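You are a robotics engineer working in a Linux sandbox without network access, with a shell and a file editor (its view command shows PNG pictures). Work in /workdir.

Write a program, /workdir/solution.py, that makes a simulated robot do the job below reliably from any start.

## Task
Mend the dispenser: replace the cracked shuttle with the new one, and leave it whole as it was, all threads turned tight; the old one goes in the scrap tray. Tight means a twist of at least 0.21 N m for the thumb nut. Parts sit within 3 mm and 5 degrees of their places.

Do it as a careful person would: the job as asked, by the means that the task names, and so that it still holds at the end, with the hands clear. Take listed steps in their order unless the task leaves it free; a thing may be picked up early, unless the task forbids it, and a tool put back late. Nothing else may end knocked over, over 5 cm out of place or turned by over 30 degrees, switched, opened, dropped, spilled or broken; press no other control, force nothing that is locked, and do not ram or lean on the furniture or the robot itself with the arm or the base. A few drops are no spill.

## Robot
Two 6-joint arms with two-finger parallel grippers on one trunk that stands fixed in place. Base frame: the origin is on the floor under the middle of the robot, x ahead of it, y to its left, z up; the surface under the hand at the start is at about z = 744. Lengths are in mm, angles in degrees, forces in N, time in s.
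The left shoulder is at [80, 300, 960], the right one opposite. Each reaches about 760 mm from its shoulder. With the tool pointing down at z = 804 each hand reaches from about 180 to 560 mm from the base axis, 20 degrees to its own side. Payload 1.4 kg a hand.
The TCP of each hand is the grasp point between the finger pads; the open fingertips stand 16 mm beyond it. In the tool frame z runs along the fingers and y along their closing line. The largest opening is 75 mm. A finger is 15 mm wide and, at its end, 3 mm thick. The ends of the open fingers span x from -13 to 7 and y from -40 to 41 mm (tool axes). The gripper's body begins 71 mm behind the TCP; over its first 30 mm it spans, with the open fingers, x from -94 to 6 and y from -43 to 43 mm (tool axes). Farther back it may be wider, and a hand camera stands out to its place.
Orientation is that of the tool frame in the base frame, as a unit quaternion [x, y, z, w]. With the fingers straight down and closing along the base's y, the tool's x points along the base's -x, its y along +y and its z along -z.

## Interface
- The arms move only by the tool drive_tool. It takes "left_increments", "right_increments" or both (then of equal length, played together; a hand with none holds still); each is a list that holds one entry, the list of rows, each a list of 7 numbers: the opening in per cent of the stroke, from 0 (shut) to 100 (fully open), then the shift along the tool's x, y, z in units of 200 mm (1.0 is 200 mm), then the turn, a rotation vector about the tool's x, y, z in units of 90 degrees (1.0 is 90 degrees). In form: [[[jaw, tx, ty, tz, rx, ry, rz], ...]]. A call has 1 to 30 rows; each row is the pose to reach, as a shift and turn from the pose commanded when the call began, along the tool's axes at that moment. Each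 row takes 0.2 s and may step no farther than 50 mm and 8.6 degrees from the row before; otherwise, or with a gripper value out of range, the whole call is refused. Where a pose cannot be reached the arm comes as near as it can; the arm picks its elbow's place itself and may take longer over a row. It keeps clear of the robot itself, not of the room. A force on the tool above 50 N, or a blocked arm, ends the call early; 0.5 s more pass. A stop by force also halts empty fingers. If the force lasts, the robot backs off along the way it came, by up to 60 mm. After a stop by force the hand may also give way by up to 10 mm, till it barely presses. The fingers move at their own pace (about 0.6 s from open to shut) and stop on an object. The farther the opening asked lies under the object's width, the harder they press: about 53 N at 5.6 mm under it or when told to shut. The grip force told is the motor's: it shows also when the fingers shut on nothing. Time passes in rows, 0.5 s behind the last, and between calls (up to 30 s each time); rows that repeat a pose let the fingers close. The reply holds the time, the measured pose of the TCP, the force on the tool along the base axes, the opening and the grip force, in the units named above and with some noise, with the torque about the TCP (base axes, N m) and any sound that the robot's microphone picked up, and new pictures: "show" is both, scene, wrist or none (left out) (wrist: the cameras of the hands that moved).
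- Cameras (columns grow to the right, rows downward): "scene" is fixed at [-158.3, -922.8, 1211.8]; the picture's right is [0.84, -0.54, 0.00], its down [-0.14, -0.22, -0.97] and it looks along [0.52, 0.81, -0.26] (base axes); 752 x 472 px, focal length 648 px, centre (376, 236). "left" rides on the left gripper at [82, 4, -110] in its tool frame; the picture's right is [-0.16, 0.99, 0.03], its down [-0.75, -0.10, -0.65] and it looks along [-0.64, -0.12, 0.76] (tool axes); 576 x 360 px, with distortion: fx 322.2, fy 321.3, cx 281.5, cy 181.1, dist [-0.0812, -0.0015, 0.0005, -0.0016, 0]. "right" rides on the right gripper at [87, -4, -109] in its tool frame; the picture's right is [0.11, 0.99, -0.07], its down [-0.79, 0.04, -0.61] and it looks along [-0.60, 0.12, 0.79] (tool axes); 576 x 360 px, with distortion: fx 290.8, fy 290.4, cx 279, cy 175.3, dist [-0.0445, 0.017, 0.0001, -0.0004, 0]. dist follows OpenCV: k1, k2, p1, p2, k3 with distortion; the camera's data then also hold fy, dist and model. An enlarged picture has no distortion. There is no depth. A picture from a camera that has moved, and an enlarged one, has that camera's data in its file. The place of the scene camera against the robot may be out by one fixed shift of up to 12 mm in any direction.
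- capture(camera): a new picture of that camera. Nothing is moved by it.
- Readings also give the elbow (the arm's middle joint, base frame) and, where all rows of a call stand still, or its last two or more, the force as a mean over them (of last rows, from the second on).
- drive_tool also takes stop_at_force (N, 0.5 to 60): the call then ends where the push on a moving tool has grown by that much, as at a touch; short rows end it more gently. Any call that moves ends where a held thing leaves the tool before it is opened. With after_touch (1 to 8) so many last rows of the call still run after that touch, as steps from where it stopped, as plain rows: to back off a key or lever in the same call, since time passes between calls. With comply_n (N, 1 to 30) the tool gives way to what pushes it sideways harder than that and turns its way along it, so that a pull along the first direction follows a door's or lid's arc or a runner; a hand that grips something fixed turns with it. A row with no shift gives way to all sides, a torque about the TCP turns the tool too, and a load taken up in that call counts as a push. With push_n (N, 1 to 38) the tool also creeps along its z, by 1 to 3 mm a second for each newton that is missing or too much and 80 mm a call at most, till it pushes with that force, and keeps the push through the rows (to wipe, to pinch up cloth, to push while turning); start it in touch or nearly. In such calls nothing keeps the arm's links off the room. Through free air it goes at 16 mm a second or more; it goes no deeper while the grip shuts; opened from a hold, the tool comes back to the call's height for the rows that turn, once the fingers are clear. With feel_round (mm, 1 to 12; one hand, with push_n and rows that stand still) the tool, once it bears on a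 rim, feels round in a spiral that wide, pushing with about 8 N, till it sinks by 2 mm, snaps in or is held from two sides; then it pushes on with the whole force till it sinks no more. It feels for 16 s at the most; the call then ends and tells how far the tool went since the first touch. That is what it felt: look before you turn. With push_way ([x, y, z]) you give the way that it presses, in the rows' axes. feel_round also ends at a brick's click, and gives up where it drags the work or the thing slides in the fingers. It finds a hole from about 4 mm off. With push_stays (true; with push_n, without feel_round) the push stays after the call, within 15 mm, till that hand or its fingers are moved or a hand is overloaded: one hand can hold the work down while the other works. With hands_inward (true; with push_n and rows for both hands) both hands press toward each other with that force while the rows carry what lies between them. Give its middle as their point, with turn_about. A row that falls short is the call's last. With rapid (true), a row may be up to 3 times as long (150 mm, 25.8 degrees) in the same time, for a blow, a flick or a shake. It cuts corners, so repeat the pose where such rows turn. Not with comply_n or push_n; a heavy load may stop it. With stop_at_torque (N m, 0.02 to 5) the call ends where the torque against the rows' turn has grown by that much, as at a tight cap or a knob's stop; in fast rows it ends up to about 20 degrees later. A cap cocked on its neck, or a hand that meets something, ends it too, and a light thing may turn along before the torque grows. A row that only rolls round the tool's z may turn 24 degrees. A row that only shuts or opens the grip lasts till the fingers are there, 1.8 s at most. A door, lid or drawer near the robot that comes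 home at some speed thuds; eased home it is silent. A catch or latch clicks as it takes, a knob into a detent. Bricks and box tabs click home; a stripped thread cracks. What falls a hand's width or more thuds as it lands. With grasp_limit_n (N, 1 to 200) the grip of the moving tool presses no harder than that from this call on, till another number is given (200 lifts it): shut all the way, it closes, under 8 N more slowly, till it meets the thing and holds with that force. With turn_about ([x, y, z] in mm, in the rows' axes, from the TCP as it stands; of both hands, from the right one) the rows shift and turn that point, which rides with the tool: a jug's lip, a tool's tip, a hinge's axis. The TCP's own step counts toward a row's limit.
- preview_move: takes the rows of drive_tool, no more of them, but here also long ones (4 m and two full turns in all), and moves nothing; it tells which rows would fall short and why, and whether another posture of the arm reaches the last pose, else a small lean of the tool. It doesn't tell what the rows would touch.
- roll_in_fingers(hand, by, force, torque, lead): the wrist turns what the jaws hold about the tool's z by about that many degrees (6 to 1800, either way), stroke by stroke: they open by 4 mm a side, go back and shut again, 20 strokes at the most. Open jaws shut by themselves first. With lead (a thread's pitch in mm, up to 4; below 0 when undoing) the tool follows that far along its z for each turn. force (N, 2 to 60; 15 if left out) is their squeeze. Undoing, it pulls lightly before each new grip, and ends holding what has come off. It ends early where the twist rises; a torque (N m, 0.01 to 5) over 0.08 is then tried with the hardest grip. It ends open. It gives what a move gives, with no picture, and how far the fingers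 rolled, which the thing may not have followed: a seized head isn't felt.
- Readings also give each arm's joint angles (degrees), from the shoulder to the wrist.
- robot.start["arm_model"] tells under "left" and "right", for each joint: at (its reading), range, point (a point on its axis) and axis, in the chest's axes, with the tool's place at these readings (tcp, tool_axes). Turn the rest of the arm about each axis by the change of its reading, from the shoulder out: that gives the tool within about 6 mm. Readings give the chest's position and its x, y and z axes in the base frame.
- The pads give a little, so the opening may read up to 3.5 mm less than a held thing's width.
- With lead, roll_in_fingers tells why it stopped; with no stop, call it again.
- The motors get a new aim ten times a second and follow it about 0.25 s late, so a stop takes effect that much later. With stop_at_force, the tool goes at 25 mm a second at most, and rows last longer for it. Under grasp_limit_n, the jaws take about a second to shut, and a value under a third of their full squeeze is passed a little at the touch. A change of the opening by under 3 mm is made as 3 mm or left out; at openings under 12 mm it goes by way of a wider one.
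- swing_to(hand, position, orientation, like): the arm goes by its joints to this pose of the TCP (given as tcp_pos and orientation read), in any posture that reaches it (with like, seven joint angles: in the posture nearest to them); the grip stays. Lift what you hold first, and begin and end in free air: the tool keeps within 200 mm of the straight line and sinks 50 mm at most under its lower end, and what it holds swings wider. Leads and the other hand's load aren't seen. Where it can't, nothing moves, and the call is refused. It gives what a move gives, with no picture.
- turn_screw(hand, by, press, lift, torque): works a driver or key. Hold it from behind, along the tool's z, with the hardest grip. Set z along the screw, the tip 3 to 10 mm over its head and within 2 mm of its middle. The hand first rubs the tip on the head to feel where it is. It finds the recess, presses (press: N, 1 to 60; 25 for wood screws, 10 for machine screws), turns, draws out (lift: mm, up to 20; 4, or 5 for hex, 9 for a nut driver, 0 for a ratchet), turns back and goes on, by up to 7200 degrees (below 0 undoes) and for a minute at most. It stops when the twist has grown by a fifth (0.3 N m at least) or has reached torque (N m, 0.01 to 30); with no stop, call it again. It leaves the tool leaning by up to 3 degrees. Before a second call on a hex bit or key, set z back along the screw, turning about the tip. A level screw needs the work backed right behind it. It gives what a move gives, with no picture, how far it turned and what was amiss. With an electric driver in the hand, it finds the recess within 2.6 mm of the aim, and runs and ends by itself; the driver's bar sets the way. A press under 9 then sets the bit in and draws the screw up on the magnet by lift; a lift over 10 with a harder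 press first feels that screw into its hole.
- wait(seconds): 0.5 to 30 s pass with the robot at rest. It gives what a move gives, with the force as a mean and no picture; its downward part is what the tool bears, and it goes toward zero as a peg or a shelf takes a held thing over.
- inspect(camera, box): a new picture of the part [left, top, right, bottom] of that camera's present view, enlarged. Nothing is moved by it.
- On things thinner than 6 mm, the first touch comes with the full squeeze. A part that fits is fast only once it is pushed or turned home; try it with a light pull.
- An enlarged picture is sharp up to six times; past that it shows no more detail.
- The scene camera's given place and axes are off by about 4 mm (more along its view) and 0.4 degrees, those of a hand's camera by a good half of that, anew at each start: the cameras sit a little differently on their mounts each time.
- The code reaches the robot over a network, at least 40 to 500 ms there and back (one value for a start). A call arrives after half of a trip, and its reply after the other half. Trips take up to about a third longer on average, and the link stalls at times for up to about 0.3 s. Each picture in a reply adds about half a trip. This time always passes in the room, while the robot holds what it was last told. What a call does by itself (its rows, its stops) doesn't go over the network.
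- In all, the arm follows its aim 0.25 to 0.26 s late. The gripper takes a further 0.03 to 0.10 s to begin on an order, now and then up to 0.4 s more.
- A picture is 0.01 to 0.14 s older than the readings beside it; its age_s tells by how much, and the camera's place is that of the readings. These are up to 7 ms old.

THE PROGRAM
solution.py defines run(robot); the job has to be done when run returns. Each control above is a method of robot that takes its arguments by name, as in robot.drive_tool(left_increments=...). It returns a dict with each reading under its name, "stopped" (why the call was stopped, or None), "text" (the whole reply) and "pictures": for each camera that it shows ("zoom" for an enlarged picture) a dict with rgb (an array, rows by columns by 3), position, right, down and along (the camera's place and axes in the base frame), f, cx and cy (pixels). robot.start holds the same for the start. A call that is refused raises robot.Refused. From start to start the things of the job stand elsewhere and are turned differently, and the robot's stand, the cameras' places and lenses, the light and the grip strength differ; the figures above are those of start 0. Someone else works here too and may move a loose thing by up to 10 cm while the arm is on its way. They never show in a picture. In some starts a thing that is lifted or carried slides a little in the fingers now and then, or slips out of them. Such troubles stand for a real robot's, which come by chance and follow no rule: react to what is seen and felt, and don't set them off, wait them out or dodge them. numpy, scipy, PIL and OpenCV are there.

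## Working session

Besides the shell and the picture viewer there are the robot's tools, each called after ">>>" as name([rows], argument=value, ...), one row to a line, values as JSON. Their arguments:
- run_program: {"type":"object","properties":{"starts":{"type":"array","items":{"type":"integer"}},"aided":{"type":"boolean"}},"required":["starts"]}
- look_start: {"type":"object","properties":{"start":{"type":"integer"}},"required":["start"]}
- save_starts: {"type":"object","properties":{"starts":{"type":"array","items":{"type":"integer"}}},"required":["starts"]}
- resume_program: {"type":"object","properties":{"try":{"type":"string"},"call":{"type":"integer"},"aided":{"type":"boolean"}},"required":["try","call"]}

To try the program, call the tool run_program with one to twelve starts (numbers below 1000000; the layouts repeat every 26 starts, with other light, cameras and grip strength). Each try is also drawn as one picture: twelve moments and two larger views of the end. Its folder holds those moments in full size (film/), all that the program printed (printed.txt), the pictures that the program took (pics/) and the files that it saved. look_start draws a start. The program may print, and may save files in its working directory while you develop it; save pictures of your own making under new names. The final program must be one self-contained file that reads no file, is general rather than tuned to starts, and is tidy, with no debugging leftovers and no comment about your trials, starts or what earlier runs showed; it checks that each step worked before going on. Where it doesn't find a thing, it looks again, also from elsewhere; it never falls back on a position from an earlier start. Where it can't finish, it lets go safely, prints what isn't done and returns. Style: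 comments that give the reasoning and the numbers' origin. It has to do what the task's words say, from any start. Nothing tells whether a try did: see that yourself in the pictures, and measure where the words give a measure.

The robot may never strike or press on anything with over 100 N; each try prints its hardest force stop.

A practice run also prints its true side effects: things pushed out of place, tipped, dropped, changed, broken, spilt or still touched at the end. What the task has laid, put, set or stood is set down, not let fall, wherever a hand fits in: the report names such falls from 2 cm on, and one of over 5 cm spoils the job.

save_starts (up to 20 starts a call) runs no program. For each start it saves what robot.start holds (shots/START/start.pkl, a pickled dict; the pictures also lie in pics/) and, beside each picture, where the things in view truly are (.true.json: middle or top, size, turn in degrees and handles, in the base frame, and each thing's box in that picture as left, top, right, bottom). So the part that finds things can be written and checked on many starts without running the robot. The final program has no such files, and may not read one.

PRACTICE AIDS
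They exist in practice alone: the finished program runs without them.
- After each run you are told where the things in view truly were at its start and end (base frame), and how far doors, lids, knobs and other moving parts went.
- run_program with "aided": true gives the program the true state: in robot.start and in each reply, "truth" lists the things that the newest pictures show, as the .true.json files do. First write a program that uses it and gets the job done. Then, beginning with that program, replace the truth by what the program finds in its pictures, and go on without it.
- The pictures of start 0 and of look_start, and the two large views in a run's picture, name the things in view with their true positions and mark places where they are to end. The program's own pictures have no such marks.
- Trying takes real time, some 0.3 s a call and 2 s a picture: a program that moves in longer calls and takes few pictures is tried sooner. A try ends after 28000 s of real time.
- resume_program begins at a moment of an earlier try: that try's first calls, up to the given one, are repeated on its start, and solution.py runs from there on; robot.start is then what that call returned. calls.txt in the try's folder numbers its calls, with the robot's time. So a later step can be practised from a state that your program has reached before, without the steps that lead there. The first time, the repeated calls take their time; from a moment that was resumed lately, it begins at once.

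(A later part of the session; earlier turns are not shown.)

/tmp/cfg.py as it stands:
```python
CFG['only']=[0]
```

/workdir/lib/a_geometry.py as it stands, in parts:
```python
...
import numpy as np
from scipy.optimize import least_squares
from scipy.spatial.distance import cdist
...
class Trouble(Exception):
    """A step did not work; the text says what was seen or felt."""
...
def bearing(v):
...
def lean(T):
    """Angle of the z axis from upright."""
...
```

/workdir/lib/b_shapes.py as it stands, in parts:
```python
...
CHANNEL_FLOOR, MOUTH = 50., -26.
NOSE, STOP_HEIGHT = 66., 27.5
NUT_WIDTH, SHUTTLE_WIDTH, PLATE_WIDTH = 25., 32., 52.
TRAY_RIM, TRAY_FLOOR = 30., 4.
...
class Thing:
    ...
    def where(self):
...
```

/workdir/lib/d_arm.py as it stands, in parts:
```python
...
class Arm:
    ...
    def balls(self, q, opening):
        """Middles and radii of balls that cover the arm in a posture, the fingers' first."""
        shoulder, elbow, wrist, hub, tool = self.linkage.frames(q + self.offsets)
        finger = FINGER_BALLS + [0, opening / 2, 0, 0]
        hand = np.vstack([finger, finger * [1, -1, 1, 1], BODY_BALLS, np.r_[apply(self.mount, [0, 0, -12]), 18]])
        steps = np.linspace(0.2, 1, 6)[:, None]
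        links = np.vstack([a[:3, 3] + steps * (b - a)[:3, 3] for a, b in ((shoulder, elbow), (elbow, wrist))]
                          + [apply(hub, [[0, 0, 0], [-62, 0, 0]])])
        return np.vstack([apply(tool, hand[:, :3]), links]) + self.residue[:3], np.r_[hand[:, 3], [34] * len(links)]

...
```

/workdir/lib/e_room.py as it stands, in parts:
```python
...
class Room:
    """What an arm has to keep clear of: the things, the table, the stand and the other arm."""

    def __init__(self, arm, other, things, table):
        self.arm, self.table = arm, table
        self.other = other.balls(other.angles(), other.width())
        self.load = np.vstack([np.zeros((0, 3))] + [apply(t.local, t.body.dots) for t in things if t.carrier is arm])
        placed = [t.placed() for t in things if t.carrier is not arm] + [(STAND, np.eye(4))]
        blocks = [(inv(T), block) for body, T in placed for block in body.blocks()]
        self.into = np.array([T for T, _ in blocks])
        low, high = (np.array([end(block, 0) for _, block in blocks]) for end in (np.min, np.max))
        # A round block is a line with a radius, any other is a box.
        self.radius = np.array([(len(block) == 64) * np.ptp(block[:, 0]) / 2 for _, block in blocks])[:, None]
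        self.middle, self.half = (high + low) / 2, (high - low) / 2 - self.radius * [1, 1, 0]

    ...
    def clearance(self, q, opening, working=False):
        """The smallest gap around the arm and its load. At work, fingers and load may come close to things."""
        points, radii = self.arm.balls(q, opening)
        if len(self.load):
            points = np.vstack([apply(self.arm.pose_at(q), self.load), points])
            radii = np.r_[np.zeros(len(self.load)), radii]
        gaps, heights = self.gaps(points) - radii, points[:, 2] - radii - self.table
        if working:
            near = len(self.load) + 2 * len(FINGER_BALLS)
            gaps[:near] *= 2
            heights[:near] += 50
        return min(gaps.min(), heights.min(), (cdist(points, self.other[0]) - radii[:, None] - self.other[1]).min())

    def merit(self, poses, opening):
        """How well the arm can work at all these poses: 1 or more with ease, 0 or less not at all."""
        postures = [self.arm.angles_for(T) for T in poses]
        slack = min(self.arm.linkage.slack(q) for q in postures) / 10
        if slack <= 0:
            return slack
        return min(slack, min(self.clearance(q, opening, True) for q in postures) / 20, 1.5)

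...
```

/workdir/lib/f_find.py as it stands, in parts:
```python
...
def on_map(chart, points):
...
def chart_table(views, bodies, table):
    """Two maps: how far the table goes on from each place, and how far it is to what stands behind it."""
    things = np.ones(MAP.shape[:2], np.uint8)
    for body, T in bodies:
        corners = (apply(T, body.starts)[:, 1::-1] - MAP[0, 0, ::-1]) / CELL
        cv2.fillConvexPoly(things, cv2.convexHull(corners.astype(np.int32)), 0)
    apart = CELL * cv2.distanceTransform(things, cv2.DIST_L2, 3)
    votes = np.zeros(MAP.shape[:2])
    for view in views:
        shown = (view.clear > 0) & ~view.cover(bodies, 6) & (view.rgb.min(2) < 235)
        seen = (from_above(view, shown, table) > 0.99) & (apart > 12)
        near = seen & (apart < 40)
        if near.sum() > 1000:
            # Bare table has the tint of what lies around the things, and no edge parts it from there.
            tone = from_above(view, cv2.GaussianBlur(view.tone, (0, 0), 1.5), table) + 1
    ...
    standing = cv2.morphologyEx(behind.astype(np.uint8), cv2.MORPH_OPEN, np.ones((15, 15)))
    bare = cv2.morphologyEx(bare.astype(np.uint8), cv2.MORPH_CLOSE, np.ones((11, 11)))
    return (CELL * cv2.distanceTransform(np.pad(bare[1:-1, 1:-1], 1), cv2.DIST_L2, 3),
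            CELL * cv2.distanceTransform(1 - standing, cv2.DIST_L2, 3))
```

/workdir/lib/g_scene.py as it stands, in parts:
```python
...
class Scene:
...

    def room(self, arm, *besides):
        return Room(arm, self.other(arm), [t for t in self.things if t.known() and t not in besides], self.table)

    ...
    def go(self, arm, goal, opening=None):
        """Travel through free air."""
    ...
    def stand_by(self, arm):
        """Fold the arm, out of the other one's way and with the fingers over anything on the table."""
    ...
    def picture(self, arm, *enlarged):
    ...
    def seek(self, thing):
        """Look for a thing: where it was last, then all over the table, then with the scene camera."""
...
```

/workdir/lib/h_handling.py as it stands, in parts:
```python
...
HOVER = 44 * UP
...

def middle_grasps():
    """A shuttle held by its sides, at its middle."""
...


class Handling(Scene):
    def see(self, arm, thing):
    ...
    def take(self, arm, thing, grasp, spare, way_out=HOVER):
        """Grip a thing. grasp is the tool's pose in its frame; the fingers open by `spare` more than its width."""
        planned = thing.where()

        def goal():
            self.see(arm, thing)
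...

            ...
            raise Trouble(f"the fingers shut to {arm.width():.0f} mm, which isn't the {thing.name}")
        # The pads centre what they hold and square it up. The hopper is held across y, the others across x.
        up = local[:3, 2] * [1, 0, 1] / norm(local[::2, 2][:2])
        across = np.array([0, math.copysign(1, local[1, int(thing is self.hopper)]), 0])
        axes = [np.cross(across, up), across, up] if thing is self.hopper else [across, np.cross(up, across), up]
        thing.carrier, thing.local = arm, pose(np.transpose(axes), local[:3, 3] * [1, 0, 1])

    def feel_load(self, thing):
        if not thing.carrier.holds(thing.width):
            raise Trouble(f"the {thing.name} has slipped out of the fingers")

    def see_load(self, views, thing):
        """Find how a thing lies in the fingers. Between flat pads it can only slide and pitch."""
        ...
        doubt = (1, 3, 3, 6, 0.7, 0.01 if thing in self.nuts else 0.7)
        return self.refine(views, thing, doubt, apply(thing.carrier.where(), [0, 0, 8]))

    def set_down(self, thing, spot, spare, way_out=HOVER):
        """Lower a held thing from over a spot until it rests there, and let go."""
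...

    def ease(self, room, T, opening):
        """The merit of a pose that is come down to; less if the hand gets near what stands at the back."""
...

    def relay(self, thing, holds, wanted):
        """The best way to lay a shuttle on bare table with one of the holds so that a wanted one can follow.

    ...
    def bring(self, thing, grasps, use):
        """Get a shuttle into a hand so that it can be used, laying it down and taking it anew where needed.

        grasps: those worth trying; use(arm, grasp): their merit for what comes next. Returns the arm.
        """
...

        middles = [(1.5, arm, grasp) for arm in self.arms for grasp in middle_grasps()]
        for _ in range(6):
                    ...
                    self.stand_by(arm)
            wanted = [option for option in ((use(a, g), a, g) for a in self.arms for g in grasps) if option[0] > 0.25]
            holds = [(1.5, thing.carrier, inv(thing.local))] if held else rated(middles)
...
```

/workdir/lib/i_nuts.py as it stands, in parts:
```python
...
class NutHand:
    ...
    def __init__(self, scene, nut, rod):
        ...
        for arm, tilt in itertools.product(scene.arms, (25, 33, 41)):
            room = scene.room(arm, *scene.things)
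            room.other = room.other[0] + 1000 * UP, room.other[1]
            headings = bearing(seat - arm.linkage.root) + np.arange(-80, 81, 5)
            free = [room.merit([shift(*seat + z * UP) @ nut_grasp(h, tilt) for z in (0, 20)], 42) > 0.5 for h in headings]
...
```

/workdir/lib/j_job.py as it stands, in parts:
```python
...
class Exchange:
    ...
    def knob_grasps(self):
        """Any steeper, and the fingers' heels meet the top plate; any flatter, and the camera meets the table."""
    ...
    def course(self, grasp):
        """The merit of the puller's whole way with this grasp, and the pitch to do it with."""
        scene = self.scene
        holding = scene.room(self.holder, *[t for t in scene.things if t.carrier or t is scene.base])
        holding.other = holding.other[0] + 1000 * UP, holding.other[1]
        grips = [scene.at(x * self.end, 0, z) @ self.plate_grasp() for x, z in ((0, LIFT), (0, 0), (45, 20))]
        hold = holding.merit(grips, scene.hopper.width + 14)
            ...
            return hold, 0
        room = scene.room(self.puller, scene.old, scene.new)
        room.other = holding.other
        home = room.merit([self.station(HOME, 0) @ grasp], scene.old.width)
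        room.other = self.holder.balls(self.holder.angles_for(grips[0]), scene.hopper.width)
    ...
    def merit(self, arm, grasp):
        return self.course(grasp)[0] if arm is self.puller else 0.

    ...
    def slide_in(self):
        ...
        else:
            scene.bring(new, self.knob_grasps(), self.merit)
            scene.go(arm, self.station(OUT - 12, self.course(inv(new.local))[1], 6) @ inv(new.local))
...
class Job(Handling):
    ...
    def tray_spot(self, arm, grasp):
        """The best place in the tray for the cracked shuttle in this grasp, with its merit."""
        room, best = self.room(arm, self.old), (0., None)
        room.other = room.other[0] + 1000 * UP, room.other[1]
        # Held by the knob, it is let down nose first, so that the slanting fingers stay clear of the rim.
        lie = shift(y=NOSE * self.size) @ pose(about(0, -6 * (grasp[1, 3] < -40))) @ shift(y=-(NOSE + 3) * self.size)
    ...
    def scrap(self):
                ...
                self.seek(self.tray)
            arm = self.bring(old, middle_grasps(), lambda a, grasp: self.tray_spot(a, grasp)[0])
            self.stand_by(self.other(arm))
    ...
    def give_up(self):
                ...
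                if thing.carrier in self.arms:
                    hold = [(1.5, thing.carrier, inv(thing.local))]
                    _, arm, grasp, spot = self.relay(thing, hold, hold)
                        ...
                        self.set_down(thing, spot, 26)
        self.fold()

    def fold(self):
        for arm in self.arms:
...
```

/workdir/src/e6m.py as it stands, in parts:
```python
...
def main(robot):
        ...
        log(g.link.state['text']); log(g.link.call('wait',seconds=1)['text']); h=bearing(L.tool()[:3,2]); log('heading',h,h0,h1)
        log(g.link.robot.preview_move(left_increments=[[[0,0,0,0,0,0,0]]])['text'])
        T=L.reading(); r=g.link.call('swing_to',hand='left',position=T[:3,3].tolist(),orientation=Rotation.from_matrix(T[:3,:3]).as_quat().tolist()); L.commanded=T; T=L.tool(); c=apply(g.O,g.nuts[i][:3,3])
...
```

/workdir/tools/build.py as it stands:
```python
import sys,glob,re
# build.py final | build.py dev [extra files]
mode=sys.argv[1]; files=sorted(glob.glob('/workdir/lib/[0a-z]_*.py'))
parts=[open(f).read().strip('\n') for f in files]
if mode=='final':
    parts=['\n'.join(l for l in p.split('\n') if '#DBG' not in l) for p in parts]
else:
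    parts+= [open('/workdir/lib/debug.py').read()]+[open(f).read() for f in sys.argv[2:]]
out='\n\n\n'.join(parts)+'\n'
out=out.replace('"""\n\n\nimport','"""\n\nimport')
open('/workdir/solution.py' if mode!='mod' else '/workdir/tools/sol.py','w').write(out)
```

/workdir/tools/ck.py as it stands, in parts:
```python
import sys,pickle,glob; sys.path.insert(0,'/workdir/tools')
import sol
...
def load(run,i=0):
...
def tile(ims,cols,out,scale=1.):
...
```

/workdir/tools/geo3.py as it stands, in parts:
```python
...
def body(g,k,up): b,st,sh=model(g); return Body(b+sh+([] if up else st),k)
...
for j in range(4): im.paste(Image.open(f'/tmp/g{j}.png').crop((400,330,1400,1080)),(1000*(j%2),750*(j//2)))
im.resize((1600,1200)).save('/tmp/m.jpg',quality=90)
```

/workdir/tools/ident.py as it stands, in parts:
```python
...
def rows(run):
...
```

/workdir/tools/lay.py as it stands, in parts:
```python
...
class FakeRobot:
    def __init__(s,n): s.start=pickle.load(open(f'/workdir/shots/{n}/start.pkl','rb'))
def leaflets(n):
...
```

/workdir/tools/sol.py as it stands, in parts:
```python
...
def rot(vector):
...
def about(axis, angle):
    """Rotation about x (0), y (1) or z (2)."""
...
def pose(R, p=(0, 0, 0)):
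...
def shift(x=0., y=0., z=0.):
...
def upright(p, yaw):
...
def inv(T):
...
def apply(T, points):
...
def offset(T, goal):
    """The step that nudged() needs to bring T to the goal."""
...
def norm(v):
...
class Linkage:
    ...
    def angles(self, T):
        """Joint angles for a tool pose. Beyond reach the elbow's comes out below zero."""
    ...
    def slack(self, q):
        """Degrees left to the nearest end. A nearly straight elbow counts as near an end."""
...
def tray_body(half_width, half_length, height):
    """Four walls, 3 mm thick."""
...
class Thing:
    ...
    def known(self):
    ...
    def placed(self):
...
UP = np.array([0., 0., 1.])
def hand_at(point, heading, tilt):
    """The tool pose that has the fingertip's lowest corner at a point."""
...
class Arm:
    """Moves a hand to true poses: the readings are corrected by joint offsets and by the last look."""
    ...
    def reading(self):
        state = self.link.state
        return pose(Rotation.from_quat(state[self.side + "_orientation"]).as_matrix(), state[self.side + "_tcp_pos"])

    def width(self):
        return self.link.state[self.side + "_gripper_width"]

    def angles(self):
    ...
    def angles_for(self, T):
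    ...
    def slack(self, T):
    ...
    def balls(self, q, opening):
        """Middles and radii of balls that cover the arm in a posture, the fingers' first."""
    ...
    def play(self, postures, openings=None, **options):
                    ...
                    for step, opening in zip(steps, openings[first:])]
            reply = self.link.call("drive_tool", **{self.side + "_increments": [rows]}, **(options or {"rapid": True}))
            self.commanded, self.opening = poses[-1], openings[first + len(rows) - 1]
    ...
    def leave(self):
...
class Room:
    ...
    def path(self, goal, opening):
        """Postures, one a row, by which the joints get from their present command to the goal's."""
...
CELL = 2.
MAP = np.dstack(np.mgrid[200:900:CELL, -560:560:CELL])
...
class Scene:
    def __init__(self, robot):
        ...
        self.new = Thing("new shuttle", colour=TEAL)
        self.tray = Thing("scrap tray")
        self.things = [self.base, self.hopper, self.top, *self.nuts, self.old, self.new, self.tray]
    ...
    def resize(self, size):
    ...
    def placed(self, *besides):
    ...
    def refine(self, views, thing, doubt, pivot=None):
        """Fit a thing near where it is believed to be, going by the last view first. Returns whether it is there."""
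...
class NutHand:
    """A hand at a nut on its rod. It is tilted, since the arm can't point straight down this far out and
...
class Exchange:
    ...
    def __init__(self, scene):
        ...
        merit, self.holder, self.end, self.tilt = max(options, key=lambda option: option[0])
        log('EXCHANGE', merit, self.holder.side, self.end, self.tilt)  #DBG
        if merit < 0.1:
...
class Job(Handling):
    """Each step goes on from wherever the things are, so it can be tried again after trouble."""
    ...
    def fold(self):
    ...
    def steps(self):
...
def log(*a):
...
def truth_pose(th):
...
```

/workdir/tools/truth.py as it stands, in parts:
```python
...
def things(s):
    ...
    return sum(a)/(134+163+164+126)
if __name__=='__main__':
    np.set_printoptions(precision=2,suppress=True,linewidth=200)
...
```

```bash
cd /workdir && cat > tools/mock.py <<'EOF'
import sys,time,traceback; sys.path.insert(0,'/workdir/tools')
from ck import *
import truth
class Mock:
    class Refused(Exception): pass
    def __init__(s,job): s.job=job; s.t=0; s.calls=0; s.state=dict(job.link.state); s.cmd={a.side:a.commanded for a in job.arms}; s.low=[99,None]; s.slack=99
    def put(s,side,T):
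        s.cmd[side]=T; s.state=dict(s.state); s.state[side+'_tcp_pos']=T[:3,3].tolist(); s.state[side+'_orientation']=Rotation.from_matrix(T[:3,:3]).as_quat().tolist()
        s.state.update(stopped=None,text='',time_s=s.t)
    def drive_tool(s,**k):
        side='left' if 'left_increments' in k else 'right'; rows=np.array(k[side+'_increments'][0]); T0=s.cmd[side]; P=np.eye(4); f=3 if k.get('rapid') else 1
        arm=s.job.arms[side=='right']
        assert 1<=len(rows)<=30
        for r in rows:
            Q=pose(rot(r[4:]*90),r[1:4]*200); d=offset(P,Q); P=Q
            assert norm(d[:3])<=50*f and norm(d[3:])<=8.6*f and 0<=r[0]<=100,(d,r[0])
            s.slack=min(s.slack,arm.linkage.slack(arm.linkage.angles(T0@Q)))
        s.t+=0.2*len(rows)+0.8; s.calls+=1; s.put(side,T0@P)
        w=rows[-1,0]*.75
        if w==0:
            held=[t for t in s.job.things if t.carrier is arm]; w=held[0].width-3 if held else 24
        s.state[side+'_gripper_width']=w
        return s.state
    def swing_to(s,hand,position,orientation,like):
        s.put(hand,pose(Rotation.from_quat(orientation).as_matrix(),position)); return s.state
sol.record=lambda *a:None
PICS=[0]
def pic(*a): PICS[0]+=1
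Arm.holds=lambda s,w:s.opening==0
Scene.picture=pic
def look(s,arm,*e): pic(); e and pic(); return [None]
Scene.look=look; Scene.refine=lambda *a:True; Scene.note=lambda *a:True
NutHand.twist=lambda s: 0.1 if s.rise>0.05 or not WR[0] else 0.5
WR=[False]; ow=NutHand.wring
def wr(s,w): WR[0]=True; s.rise=0; r=ow(s,w); WR[0]=False; return r
NutHand.wring=wr
class F:
    def __init__(s,n): s.start=pickle.load(open(f'/workdir/shots/{n}/start.pkl','rb'))
def make(n):
    fs=sorted(glob.glob(f'/workdir/runs/*_start{n}/ck_0.pkl'))
    j=Job(F(n)); th=truth.things(n)
    for f in glob.glob(f'/workdir/runs/01[5-9]_start{n}/rec.pkl'):
        for x in pickle.load(open(f,'rb'))[:30]: th+=[t for t in x[2].get('truth',[]) if 'centre' in t]
    T,k=truth_pose(th); d={t['name']:t for t in th}
    for m in (n+26,n+52):
        if glob.glob(f'/workdir/shots/{m}'):
            for t in truth.things(m): d.setdefault(t['name'],t)
    j.resize(k); j.base.put(T); j.table=T[2,3]
    j.new.put(upright([*d['shuttle']['centre'][:2],j.table],d['shuttle']['yaw'])@shift(y=-3.25*k))
    t=d['scrap tray']; j.tray.body=tray_body(t['size'][0]/2-1.5,t['size'][1]/2-1.5,t['size'][2]); j.tray.put(upright([*t['centre'][:2],j.table],t['yaw']))
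    if fs: o=load(fs[-1]); j.table_room,j.back_room=o.table_room,o.back_room
    else:
        m=np.zeros(MAP.shape[:2],np.uint8); P=np.vstack([apply(S,b.starts)[:,1::-1] for b,S in j.placed()])
        cv2.fillConvexPoly(m,cv2.convexHull(((P-MAP[0,0,::-1])/CELL).astype(np.int32)),1); m=cv2.dilate(m,np.ones((61,61)))
        j.table_room=CELL*cv2.distanceTransform(m,cv2.DIST_L2,3); j.back_room=np.full(m.shape,200.)
    for a in j.arms:
        a.commanded=shift(-60,0,max(0,1000-a.commanded[2,3]))@a.commanded@pose(about(1,-10))
    j.link.robot=r=Mock(j)
    for a in j.arms: r.put(a.side,a.commanded)
    j.link.state=r.state
    return j
if __name__=='__main__':
    NOTES=[]
    def lg(*a):
        if a[0] in('PLAN',): NOTES.append(f"P{a[1]:.2f}{a[2][0]}{a[4]:.0f}"+('r' if a[-1] else ''))
        if a[0]=='EXCHANGE': NOTES.append(f"X{a[1]:.2f}{a[2][0]}{a[3]}")
        if a[0]=='NUTHAND' and len(NOTES)<3: NOTES.append(f"N{a[1][0]}{a[2]}/{a[4]-a[3]:.0f}")
        if a[0]=='path' and a[2]<min(a[3],8)-.01: NOTES.append(f"gap{a[2]:.0f}/{a[3]:.0f}")
    sol.log=lg
    for n in map(int,sys.argv[1:]):
        NOTES.clear(); t0=time.time(); PICS[0]=0
        try: j=make(n)
        except KeyError as e: print(n,'missing',e); continue
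        try:
            for name,step in j.steps()[1:]: step()
            j.fold(); res='ok'
        except Trouble as e: res=f'TROUBLE {name}: {e} @'+' '.join(f.name for f in traceback.extract_tb(e.__traceback__)[1:])
        except Exception: res=traceback.format_exc()[-700:]
        r=j.link.robot
        print(n,res,f'sim {r.t:.0f}s calls {r.calls} pics {PICS[0]} cpu {time.time()-t0:.0f} slack {r.slack:.0f}',*NOTES,flush=True)
EOF
export OMP_NUM_THREADS=1; python3 tools/mock.py 0 1
```

```text
0 TROUBLE taking off the first nut: neither arm can turn the nut where it is @take_off __init__ sim 0s calls 0 pics 0 cpu 0 slack 99
1 TROUBLE taking off the first nut: neither arm can turn the nut where it is @take_off __init__ sim 0s calls 0 pics 0 cpu 0 slack 99
```

```bash
cd /workdir && python3 - <<'EOF'
p='lib/d_arm.py'; s=open(p).read()
s=s.replace("""                          + [apply(hub, [[0, 0, 0], [-62, 0, 0]])])
""","""                          + [apply(hub, [[0, 0, 0], [-62, 0, 0]])])[2:]
""")
open(p,'w').write(s)
EOF
python3 tools/build.py mod; export OMP_NUM_THREADS=1; python3 tools/mock.py 0 1
```

```text
0 Traceback (most recent call last):
  File "/workdir/tools/mock.py", line 75, in <module>
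    for name,step in j.steps()[1:]: step()
                                    ~~~~^^
  File "/workdir/tools/sol.py", line 1967, in put_on
    hand.run_down()
    ~~~~~~~~~~~~~^^
  File "/workdir/tools/sol.py", line 1668, in run_down
    self.measure(self.rise < 2)
    ~~~~~~~~~~~~^^^^^^^^^^^^^^^
  File "/workdir/tools/sol.py", line 1522, in measure
    views = self.scene.look(self.arm, *[apply(self.nut.where(), 5 * UP), 70] * closely)
                                       ~~~~~~~~~~~~~~~~~~~~~~~~~~~~~~~~~~~~~~^~~~~~~~~
TypeError: can't multiply sequence by non-int of type 'numpy.bool'
 sim 364s calls 140 pics 40 cpu 2 slack 2 Nl25/160 Nl33/130 X1.47l-1 X1.47l-1 P1.02l26r P1.08r45
1 TROUBLE fitting the new shuttle: no arm can take the new shuttle as it is needed @<lambda> slide_in bring sim 250s calls 93 pics 25 cpu 3 slack 5 Nl25/160 Nl25/150 X1.22r1 P0.67l48r P0.71r42 X1.22r1
```

```bash
cd /workdir && sed -i 's/self.measure(self.rise < 2)/self.measure(bool(self.rise < 2))/' lib/i_nuts.py && python3 tools/build.py mod; export OMP_NUM_THREADS=1; (python3 tools/mock.py $(seq 0 12) > /tmp/o1 & python3 tools/mock.py $(seq 13 25) > /tmp/o2; wait); cat /tmp/o1 /tmp/o2
```

```text
0 ok sim 600s calls 223 pics 60 cpu 3 slack 2 Nl25/160 Nl33/130 X1.47l-1 X1.47l-1 P1.02l26r P1.08r45
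1 TROUBLE fitting the new shuttle: no arm can take the new shuttle as it is needed @<lambda> slide_in bring sim 250s calls 93 pics 25 cpu 3 slack 5 Nl25/160 Nl25/150 X1.22r1 P0.67l48r P0.71r42 X1.22r1
2 ok sim 585s calls 219 pics 60 cpu 6 slack 2 Nl33/130 Nl25/150 X1.15r1 P0.67l48r P0.71r42 X1.15r1 P1.04l48
3 ok sim 564s calls 209 pics 57 cpu 2 slack 5 Nl25/160 Nl33/130 X1.20l-1 X1.20l-1 P1.20r45
4 ok sim 599s calls 217 pics 60 cpu 4 slack 5 Nl25/160 Nl25/160 X0.74r1 X0.74r1 P0.74l12r P0.74l42
5 ok sim 575s calls 215 pics 60 cpu 4 slack 5 Nl25/160 Nl25/160 X1.16r1 P0.56l48r P0.71r42 X1.16r1 P0.78l45
6 ok sim 596s calls 224 pics 60 cpu 3 slack 6 Nl25/150 Nl41/110 X1.21l-1 X1.21l-1 P1.12l26r P1.12r45
7 ok sim 595s calls 218 pics 59 cpu 3 slack 4 Nl25/140 Nl33/120 X1.22r1 X1.22r1 P1.04l45
8 ok sim 588s calls 217 pics 60 cpu 3 slack 6 Nl25/160 Nl25/160 X0.99l-1 X0.99l-1 P0.93r12r P0.95r48
9 ok sim 548s calls 204 pics 57 cpu 2 slack 6 Nl25/160 Nl25/160 X0.76l-1 X0.76l-1 P0.40r48
10 ok sim 628s calls 238 pics 63 cpu 6 slack 4 Nl25/130 Nl33/140 X1.30r1 P0.66l48r P0.71r42 X1.30r1 P1.09r26r P0.65l42
11 TROUBLE fitting the new shuttle: no arm can take the new shuttle as it is needed @<lambda> slide_in bring sim 225s calls 82 pics 22 cpu 1 slack 4 Nl25/140 Nl25/150 X1.36r1 X1.36r1
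12 ok sim 579s calls 214 pics 60 cpu 3 slack 2 Nl25/160 Nl25/160 X0.33r1 X0.33r1 P0.32l12r P0.33l42
13 TROUBLE fitting the new shuttle: no arm can take the new shuttle as it is needed @<lambda> slide_in bring sim 423s calls 170 pics 40 cpu 20 slack 2 Nl25/160 Nl33/120 X1.41l-1 X1.41l-1 P0.91r42r P1.21r42r P1.30r42r P1.30r42r P1.30r42r P1.30r42r
14 ok sim 606s calls 221 pics 60 cpu 5 slack 2 Nl25/160 Nl25/160 X0.81r1 X0.81r1 P0.78l12r P0.81l42
15 ok sim 537s calls 200 pics 57 cpu 2 slack 8 Nl25/160 Nl25/160 X0.60l-1 X0.60l-1 P0.60r45
16 ok sim 595s calls 221 pics 60 cpu 3 slack 7 Nl25/160 Nl33/130 X1.27l-1 X1.27l-1 P1.20l26r P1.24r45
17 ok sim 609s calls 222 pics 62 cpu 5 slack 5 Nl25/160 Nl25/160 X0.82r1 P0.54l42r P0.59r42 X0.82r1 P0.82l42
18 ok sim 599s calls 221 pics 60 cpu 7 slack 5 Nl33/130 Nl25/160 X1.17r1 X1.17r1 P0.24l42r P0.34l42
19 ok sim 572s calls 209 pics 57 cpu 4 slack 3 Nl25/150 Nl33/120 X1.26l-1 X1.26l-1 P1.13r45
20 ok sim 606s calls 224 pics 60 cpu 8 slack 6 Nl25/140 Nl33/120 X0.99l-1 X0.99l-1 P0.86r26r P0.89r48
21 ok sim 594s calls 219 pics 60 cpu 3 slack 3 Nl25/160 Nl25/150 X1.45l-1 X1.45l-1 P1.16l26r P1.23r45
22 ok sim 593s calls 219 pics 60 cpu 4 slack 3 Nl25/150 Nl25/140 X1.02r1 X1.02r1 P0.36l42r P1.01l45
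23 ok sim 572s calls 213 pics 60 cpu 3 slack 6 Nl25/160 Nl25/160 X0.71r1 X0.71r1 P0.70r12r P0.71l42
24 ok sim 584s calls 220 pics 60 cpu 3 slack 2 Nl33/130 Nl25/160 X1.30r1 X1.30r1 P1.16r12r P1.16l45
25 ok sim 619s calls 232 pics 63 cpu 7 slack 4 Nl25/160 Nl25/160 X1.31r1 P0.61l48r P0.71r42 X1.31r1 P0.60l42r P1.21l45
```

```bash
cd /workdir && python3 - <<'EOF'
p='lib/h_handling.py'; s=open(p).read()
old=s[s.index("def middle_grasps():"):s.index("class Handling")]
new='''def shuttle_grasps(size):
    """Ways to carry a shuttle, each with its merit: by its sides at its middle, or by the faces of its knob."""
    ways = list(itertools.product((12, 26, 42, 52), (1, -1)))
    return ([(1.5, hand_at((0, -5 * way, 5), 90 * way, tilt)) for tilt, way in ways]
            + [(0.6, hand_at((-5 * way, KNOB * size, 18 * size), 90 - 90 * way, tilt)) for tilt, way in ways])


'''
s=s.replace(old,new)
s=s.replace("""        planned = thing.where()

        def goal():""","""        planned, lengthwise = thing.where(), self.lengthwise(thing, grasp)
        if thing in (self.old, self.new):
            thing.width = self.size * (KNOB_WIDTH if lengthwise else SHUTTLE_WIDTH)

        def goal():""")
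old=s[s.index("        # The pads centre what"):s.index("    def feel_load")]
new='''        # The pads centre what they hold and square it up.
        up = local[:3, 2] * [1, 0, 1] / math.hypot(local[0, 2], local[2, 2])
        across = np.array([0, math.copysign(1, local[1, int(lengthwise)]), 0])
        axes = [np.cross(across, up), across, up] if lengthwise else [across, np.cross(up, across), up]
        thing.carrier, thing.local = arm, pose(np.transpose(axes), (local[0, 3], inv(grasp)[1, 3], local[2, 3]))

    def lengthwise(self, thing, grasp):
        """Whether the fingers close along a thing's y. A nut counts as held along its x."""
        return thing not in self.nuts and abs(grasp[1, 1]) > 0.7

'''
s=s.replace(old,new)
s=s.replace("""        return self.refine(views, thing, doubt, apply(thing.carrier.where(), [0, 0, 8]))""","""        if self.lengthwise(thing, thing.local):
            doubt = (3, 1, 3, 3, 6, 0.7)
        return self.refine(views, thing, doubt, apply(thing.carrier.where(), [0, 0, 8]))""")
s=s.replace("middles = [(1.5, arm, grasp) for arm in self.arms for grasp in middle_grasps()]","middles = [(merit, arm, grasp) for arm in self.arms for merit, grasp in shuttle_grasps(self.size)]")
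s=s.replace("wanted = [option for option in ((use(a, g), a, g) for a in self.arms for g in grasps) if option[0] > 0.25]","wanted = [(min(merit, use(arm, grasp)), arm, grasp) for arm in self.arms for merit, grasp in grasps]\n            wanted = [option for option in wanted if option[0] > 0.25]")
s=s.replace("grasps: those worth trying; use","grasps: those worth trying, as (merit, grasp); use")
open(p,'w').write(s)
p='lib/b_shapes.py'; s=open(p).read()
s=s.replace("NOSE, STOP_HEIGHT = 66., 27.5","NOSE, KNOB = 66., -52.8").replace("NUT_WIDTH, SHUTTLE_WIDTH, PLATE_WIDTH = 25., 32., 52.","NUT_WIDTH, SHUTTLE_WIDTH, KNOB_WIDTH, PLATE_WIDTH = 25., 32., 13.3, 52.")
open(p,'w').write(s)
p='lib/j_job.py'; s=open(p).read()
s=s.replace("scene.old.width","SHUTTLE_WIDTH * scene.size").replace("self.bring(old, middle_grasps(),","self.bring(old, shuttle_grasps(self.size),").replace("scene.bring(new, self.knob_grasps(), self.merit)","scene.bring(new, [(1.5, grasp) for grasp in self.knob_grasps()], self.merit)")
open(p,'w').write(s)
EOF
python3 tools/build.py mod; export OMP_NUM_THREADS=1; (python3 tools/mock.py 1 11 18 > /tmp/o1 & python3 tools/mock.py 13 22 > /tmp/o2; wait); cat /tmp/o1 /tmp/o2
cat > /tmp/b.py <<'EOF'
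import sys; sys.path.insert(0,'/workdir/tools')
from ck import *
ims=[]
for f in sorted(glob.glob('/workdir/runs/01[456]*/ck_0.pkl'),key=lambda f:int(f.split('start')[1].split('/')[0])):
    j=load(f); im=np.zeros((*MAP.shape[:2],3),np.uint8); im[...,1]=np.clip(j.table_room*4,0,160)+60*(j.table_room>0); im[...,0]=255*(j.back_room==0)
    for b,T in j.placed():
        for p in ((apply(T,b.dots)[:,:2]-MAP[0,0])/CELL).astype(int): im[p[0],p[1]]=(0,0,255)
    im=im[::-1,::-1].copy(); cv2.putText(im,f.split('start')[1].split('/')[0],(5,30),0,1,(255,255,255),2); ims.append(im)
tile(ims,4,'/tmp/m.jpg',0.6)
EOF
python3 /tmp/b.py
```

```text
1 ok sim 629s calls 240 pics 66 cpu 15 slack 2 Nl25/160 Nl25/150 X1.22r1 P0.67l48r P0.71r42 X1.22r1 P0.17l52r P0.07l42r P0.73l42
11 ok sim 614s calls 224 pics 60 cpu 6 slack 4 Nl25/140 Nl25/150 X1.36r1 X1.36r1 P0.50r42r P1.04l45
18 ok sim 627s calls 234 pics 63 cpu 6 slack 5 Nl33/130 Nl25/160 X1.17r1 X1.17r1 P0.24l42r P0.59l12r P1.05l45
13 TROUBLE fitting the new shuttle: no arm can take the new shuttle as it is needed @<lambda> slide_in bring sim 423s calls 170 pics 40 cpu 21 slack 2 Nl25/160 Nl33/120 X1.41l-1 X1.41l-1 P0.91r42r P1.21r42r P1.30r42r P1.30r42r P1.30r42r P1.30r42r
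22 ok sim 589s calls 219 pics 60 cpu 3 slack 3 Nl25/150 Nl25/140 X1.02r1 X1.02r1 P0.59r42r P0.79l42
```

View /tmp/m.jpg

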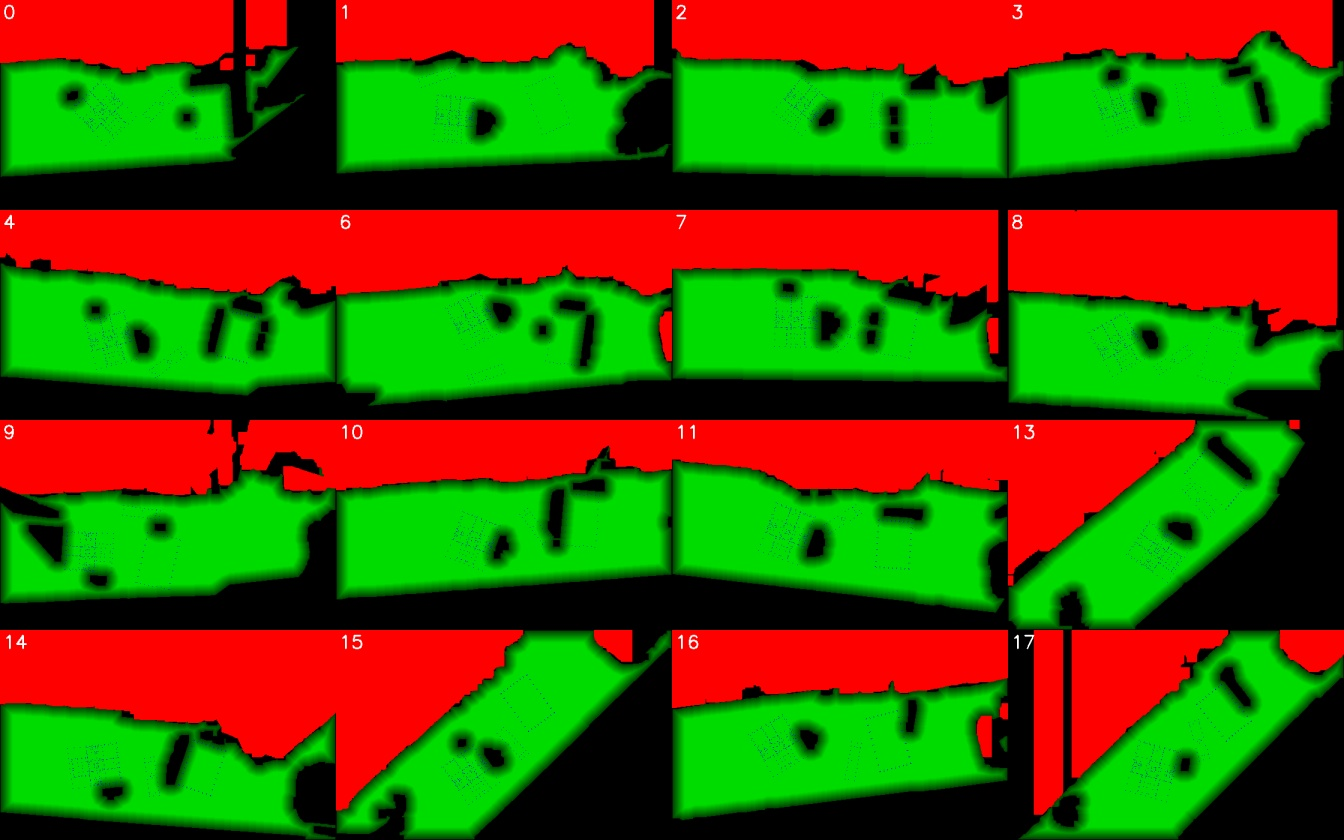

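```bash
cd /workdir && python3 - <<'EOF'
p='lib/h_handling.py'; s=open(p).read()
old=s[s.index("    def relay(self"):]
new='''    def free_spots(self, thing):
        """Poses in which a thing could lie on bare table, each with its merit."""
        room, dice = self.room(self.arms[0], thing), np.random.default_rng(0)
        for cell in dice.permutation(MAP[(self.table_room > 40) & (MAP[..., 0] < 650) & (abs(MAP[..., 1]) < 400)]):
            spot = upright((*cell, self.table), dice.uniform(0, 360))
            dots = apply(spot, thing.body.dots)
            merit = min(on_map(self.table_room, dots).min() / 35, room.gaps(dots).min() / 30)
            if merit > 0.6:
                yield merit, spot

    def plan(self, thing, holds, use):
        """The best hold to begin with, and where to lay the thing for another hold (None if it will do).

        Holds are (merit, arm, grasp); use(arm, grasp) is their merit for what comes next. Merits are
        multiplied like chances, and each laying down costs a fifth.
        """
        def chances(merits):
            return np.sqrt(np.clip(merits, 0, 1.2) / 1.2)

        rooms = {arm: self.room(arm, thing, alone=True) for arm in self.arms}
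        if thing.carrier in self.arms:
            first, holds = np.r_[1, np.zeros(len(holds))], [(1.5, thing.carrier, inv(thing.local))] + holds
        else:
            first = chances([min(merit, self.ease(rooms[arm], thing.where() @ grasp)) for merit, arm, grasp in holds])
        worth, spots = chances([use(arm, grasp) for _, arm, grasp in holds]), [None] * len(holds)
        if (first * worth).max() <= 0.7 * worth.max():
            free = list(itertools.islice(self.free_spots(thing), 300))
            table = chances([[min(fit, merit, self.ease(rooms[arm], spot @ grasp)) for merit, arm, grasp in holds]
                             for fit, spot in free]).reshape(-1, len(holds))
            for _, (row, (_, spot)) in itertools.product(range(3), zip(table, free)):
                through = row * (row * worth).max() * (0.8 - norm((spot - thing.where())[:3, 3]) / 4000)
                for better in np.flatnonzero(through > worth):
                    worth[better], spots[better] = through[better], spot
        best = np.argmax(first * worth)
        if first[best] * worth[best] < 0.1:
            raise Trouble(f"no arm can take the {thing.name} as it is needed")
        log('PLAN', (first * worth).max(), holds[best][1].side, 'tilt', 180 - lean(holds[best][2]), holds[best][2][:3, 3], None if spots[best] is None else (spots[best][:3, 3], bearing(spots[best][:3, 0])))  #DBG
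        return *holds[best][1:], spots[best]

    def bring(self, thing, grasps, use):
        """Get a shuttle into a hand so that it can be used, and return that arm."""
        holds = [(merit, arm, grasp) for arm in self.arms for merit, grasp in grasps + shuttle_grasps(self.size)]
        for _ in range(6):
            if not thing.known():
                self.seek(thing)
            arm, grasp, spot = self.plan(thing, holds, use)
            self.stand_by(self.other(arm))
            if thing.carrier is not arm:
                self.take(arm, thing, grasp, 26)
                arm.leave()
                self.see_load([self.picture(arm)], thing)
            if spot is None:
                return arm
            self.go(arm, shift(*HOVER) @ spot @ inv(thing.local))
            self.set_down(thing, spot, 26)
        raise Trouble(f"the {thing.name} doesn't come to lie as it is needed")
'''
s=s.replace(old,new)
old=s[s.index("    def ease(self"):s.index("    def free_spots")]
new='''    def ease(self, room, T):
        """The merit of coming down round a shuttle; less if the hand gets near what stands at the back."""
        opening = SHUTTLE_WIDTH * self.size + 26
        merit = room.merit([T, shift(*HOVER) @ T], opening)
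        if merit > 0.3:
            points, radii = room.arm.balls(room.arm.angles_for(T), opening)
            merit = min(merit, max(0.3, (on_map(self.back_room, points) - radii).min() / 30))
        return merit

'''
s=s.replace(old,new).replace("min(fit, merit,","min(free_merit, merit,").replace("for fit, spot in free","for free_merit, spot in free")
open(p,'w').write(s)

p='lib/e_room.py'; s=open(p).read()
s=s.replace("""        self.arm, self.table = arm, table
        self.other = other.balls(other.angles(), other.width())
""","""        self.arm, self.other, self.table = arm, other, table
""").replace('the stand and the other arm."""','the stand, and the other arm\'s balls if given."""')
s=s.replace("""        return min(gaps.min(), heights.min(), (cdist(points, self.other[0]) - radii[:, None] - self.other[1]).min())""","""        if self.other:
            gaps = np.minimum(gaps, (cdist(points, self.other[0]) - self.other[1]).min(1) - radii)
        return min(gaps.min(), heights.min())""")
s=s.replace("""        postures = [self.arm.angles_for(T) for T in poses]
        slack = min(self.arm.linkage.slack(q) for q in postures) / 10
        if slack <= 0:
            return slack
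        return min(slack, min(self.clearance(q, opening, True) for q in postures) / 20, 1.5)""","""        merit = 1.5
        for q in map(self.arm.angles_for, poses):
            merit = min(merit, self.arm.linkage.slack(q) / 10)
            if merit <= 0:
                break
            merit = min(merit, self.clearance(q, opening, True) / 20)
        return merit""")
open(p,'w').write(s)

p='lib/g_scene.py'; s=open(p).read()
s=s.replace("""    def room(self, arm, *besides):
        return Room(arm, self.other(arm), [t for t in self.things if t.known() and t not in besides], self.table)""","""    def room(self, arm, *besides, alone=False):
        other = self.other(arm)
        return Room(arm, None if alone else other.balls(other.angles(), other.width()),
                    [t for t in self.things if t.known() and t not in besides], self.table)""")
open(p,'w').write(s)

p='lib/i_nuts.py'; s=open(p).read()
s=s.replace("""            room = scene.room(arm, *scene.things)
            room.other = room.other[0] + 1000 * UP, room.other[1]
""","""            room = scene.room(arm, *scene.things, alone=True)
""")
open(p,'w').write(s)

p='lib/j_job.py'; s=open(p).read()
s=s.replace("""        holding = scene.room(self.holder, *[t for t in scene.things if t.carrier or t is scene.base])
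        holding.other = holding.other[0] + 1000 * UP, holding.other[1]
""","""        holding = scene.room(self.holder, scene.base, *[t for t in scene.things if t.carrier], alone=True)
""").replace("""        room = scene.room(self.puller, scene.old, scene.new)
        room.other = holding.other
""","""        room = scene.room(self.puller, scene.old, scene.new, alone=True)
""").replace("""        room, best = self.room(arm, self.old), (0., None)
        room.other = room.other[0] + 1000 * UP, room.other[1]
""","""        room, best = self.room(arm, self.old, alone=True), (0., None)
""")
s=s.replace("""        return self.course(grasp)[0] if arm is self.puller else 0.""","""        from_the_front = grasp[1, 2] > 0.5 and grasp[1, 3] < -40
        return self.course(grasp)[0] if arm is self.puller and from_the_front else 0.""")
old=s[s.index("                    hold = [(1.5, thing.carrier"):s.index("        self.fold()\n\n    def fold")]
new='''                    room = self.room(thing.carrier, thing)
                    for _, spot in self.free_spots(thing):
                        if self.ease(room, spot @ inv(thing.local)) > 0.5:
                            self.go(thing.carrier, shift(*HOVER) @ spot @ inv(thing.local))
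                            self.set_down(thing, spot, 26)
                            break
'''
s=s.replace(old,new)
open(p,'w').write(s)

p='lib/f_find.py'; s=open(p).read()
s=s.replace("""    bare = cv2.morphologyEx(bare.astype(np.uint8), cv2.MORPH_CLOSE, np.ones((11, 11)))
""","""    bare = cv2.morphologyEx(bare.astype(np.uint8), cv2.MORPH_CLOSE, np.ones((11, 11)))
    bare |= binary_fill_holes(bare) & (apart < 55)  # the things' shadows
""")
open(p,'w').write(s)
p='lib/a_geometry.py'; s=open(p).read()
s=s.replace("from scipy.optimize","from scipy.ndimage import binary_fill_holes\nfrom scipy.optimize")
open(p,'w').write(s)
p='tools/mock.py'; s=open(p).read()
s=s.replace("j.table_room,j.back_room=o.table_room,o.back_room","j.table_room,j.back_room=CELL*cv2.distanceTransform(binary_fill_holes(o.table_room>0).astype(np.uint8),cv2.DIST_L2,3),o.back_room")
open(p,'w').write(s)
EOF
python3 tools/build.py mod; export OMP_NUM_THREADS=1; (python3 tools/mock.py $(seq 0 12) > /tmp/o1 & python3 tools/mock.py $(seq 13 25) > /tmp/o2; wait); cat /tmp/o1 /tmp/o2 | sed 's/Nl[0-9/]* //g; s/calls.*cpu/cpu/'; echo "CFG['only']=None" > /tmp/cfg.py; python3 tools/build.py dev src/dev.py /tmp/cfg.py
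```

```text
0 ok sim 602s cpu 7 slack 2 X1.47l-1 P0.83r48 X1.47l-1 P0.64l26r P0.95r45
1 TROUBLE fitting the new shuttle: no arm can take the new shuttle as it is needed @<lambda> slide_in bring plan sim 246s cpu 11 slack 5 X1.22r1 P0.50l48r P0.77r42 X1.22r1
2 ok sim 579s cpu 10 slack 2 X1.15r1 P0.55l48r P0.77r42 X1.15r1 P0.93l45
3 ok sim 560s cpu 3 slack 5 X1.20l-1 P0.72r45 X1.20l-1 P1.00r45
4 ok sim 597s cpu 6 slack 5 X0.74r1 P0.56l42 X0.74r1 P0.63r12r P0.79l42
5 ok sim 574s cpu 10 slack 5 X1.16r1 P0.43l48r P0.77r42 X1.16r1 P0.75l45
6 ok sim 596s cpu 6 slack 6 X1.21l-1 P1.00r48 X1.21l-1 P0.75l12r P0.97r45
7 ok sim 587s cpu 4 slack 4 X1.22r1 P0.89l48 X1.22r1 P0.93l45
8 ok sim 587s cpu 6 slack 6 X0.99l-1 P0.84r48 X0.99l-1 P0.68l42r P0.86r42
9 ok sim 541s cpu 6 slack 6 X0.76l-1 P1.00r48 X0.76l-1 P0.40r48
10 ok sim 647s cpu 16 slack 4 X1.30r1 P0.48l48r P0.77r42 X1.30r1 P0.62r26r P0.79r12r P0.83l42
11 ok sim 611s cpu 8 slack 4 X1.36r1 P0.67l45 X1.36r1 P0.35r42r P0.99l45
12 ok sim 560s cpu 8 slack 5 X0.33r1 P0.87l42 X0.33r1 P0.41l12r P0.52l42
13 ok sim 632s cpu 10 slack 2 X1.41l-1 P0.97r48 X1.41l-1 P0.45r42r P0.77l12r P0.72r42
14 ok sim 602s cpu 8 slack 2 X0.81r1 P0.58l42 X0.81r1 P0.64r12r P0.82l42
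15 ok sim 531s cpu 3 slack 8 X0.60l-1 P0.87r45 X0.60l-1 P0.71r45
16 ok sim 595s cpu 6 slack 7 X1.27l-1 P1.00r48 X1.27l-1 P0.78l26r P1.00r45
17 ok sim 607s cpu 11 slack 5 X0.82r1 P0.53l42r P0.70r42 X0.82r1 P0.83l42
18 ok sim 602s cpu 10 slack 5 X1.17r1 P0.88l48 X1.17r1 P0.33l42r P0.60l12r P0.93l45
19 ok sim 568s cpu 5 slack 3 X1.26l-1 P0.98r48 X1.26l-1 P0.95r45
20 ok sim 594s cpu 11 slack 6 X0.99l-1 P0.98r48 X0.99l-1 P0.65r12r P0.82r45
21 ok sim 593s cpu 7 slack 3 X1.45l-1 P0.55r48 X1.45l-1 P0.65l26r P0.92r45
22 ok sim 570s cpu 7 slack 3 X1.02r1 P0.74l45 X1.02r1 P0.41l42r P0.92l45
23 ok sim 558s cpu 7 slack 6 X0.71r1 P1.00l42 X0.71r1 P0.61l12r P0.77l42
24 ok sim 584s cpu 7 slack 2 X1.30r1 P0.81l48 X1.30r1 P0.79r12r P0.98l45
25 ok sim 607s cpu 16 slack 4 X1.31r1 P0.52l48r P0.77r42 X1.31r1 P0.57l42r P1.00l45
```

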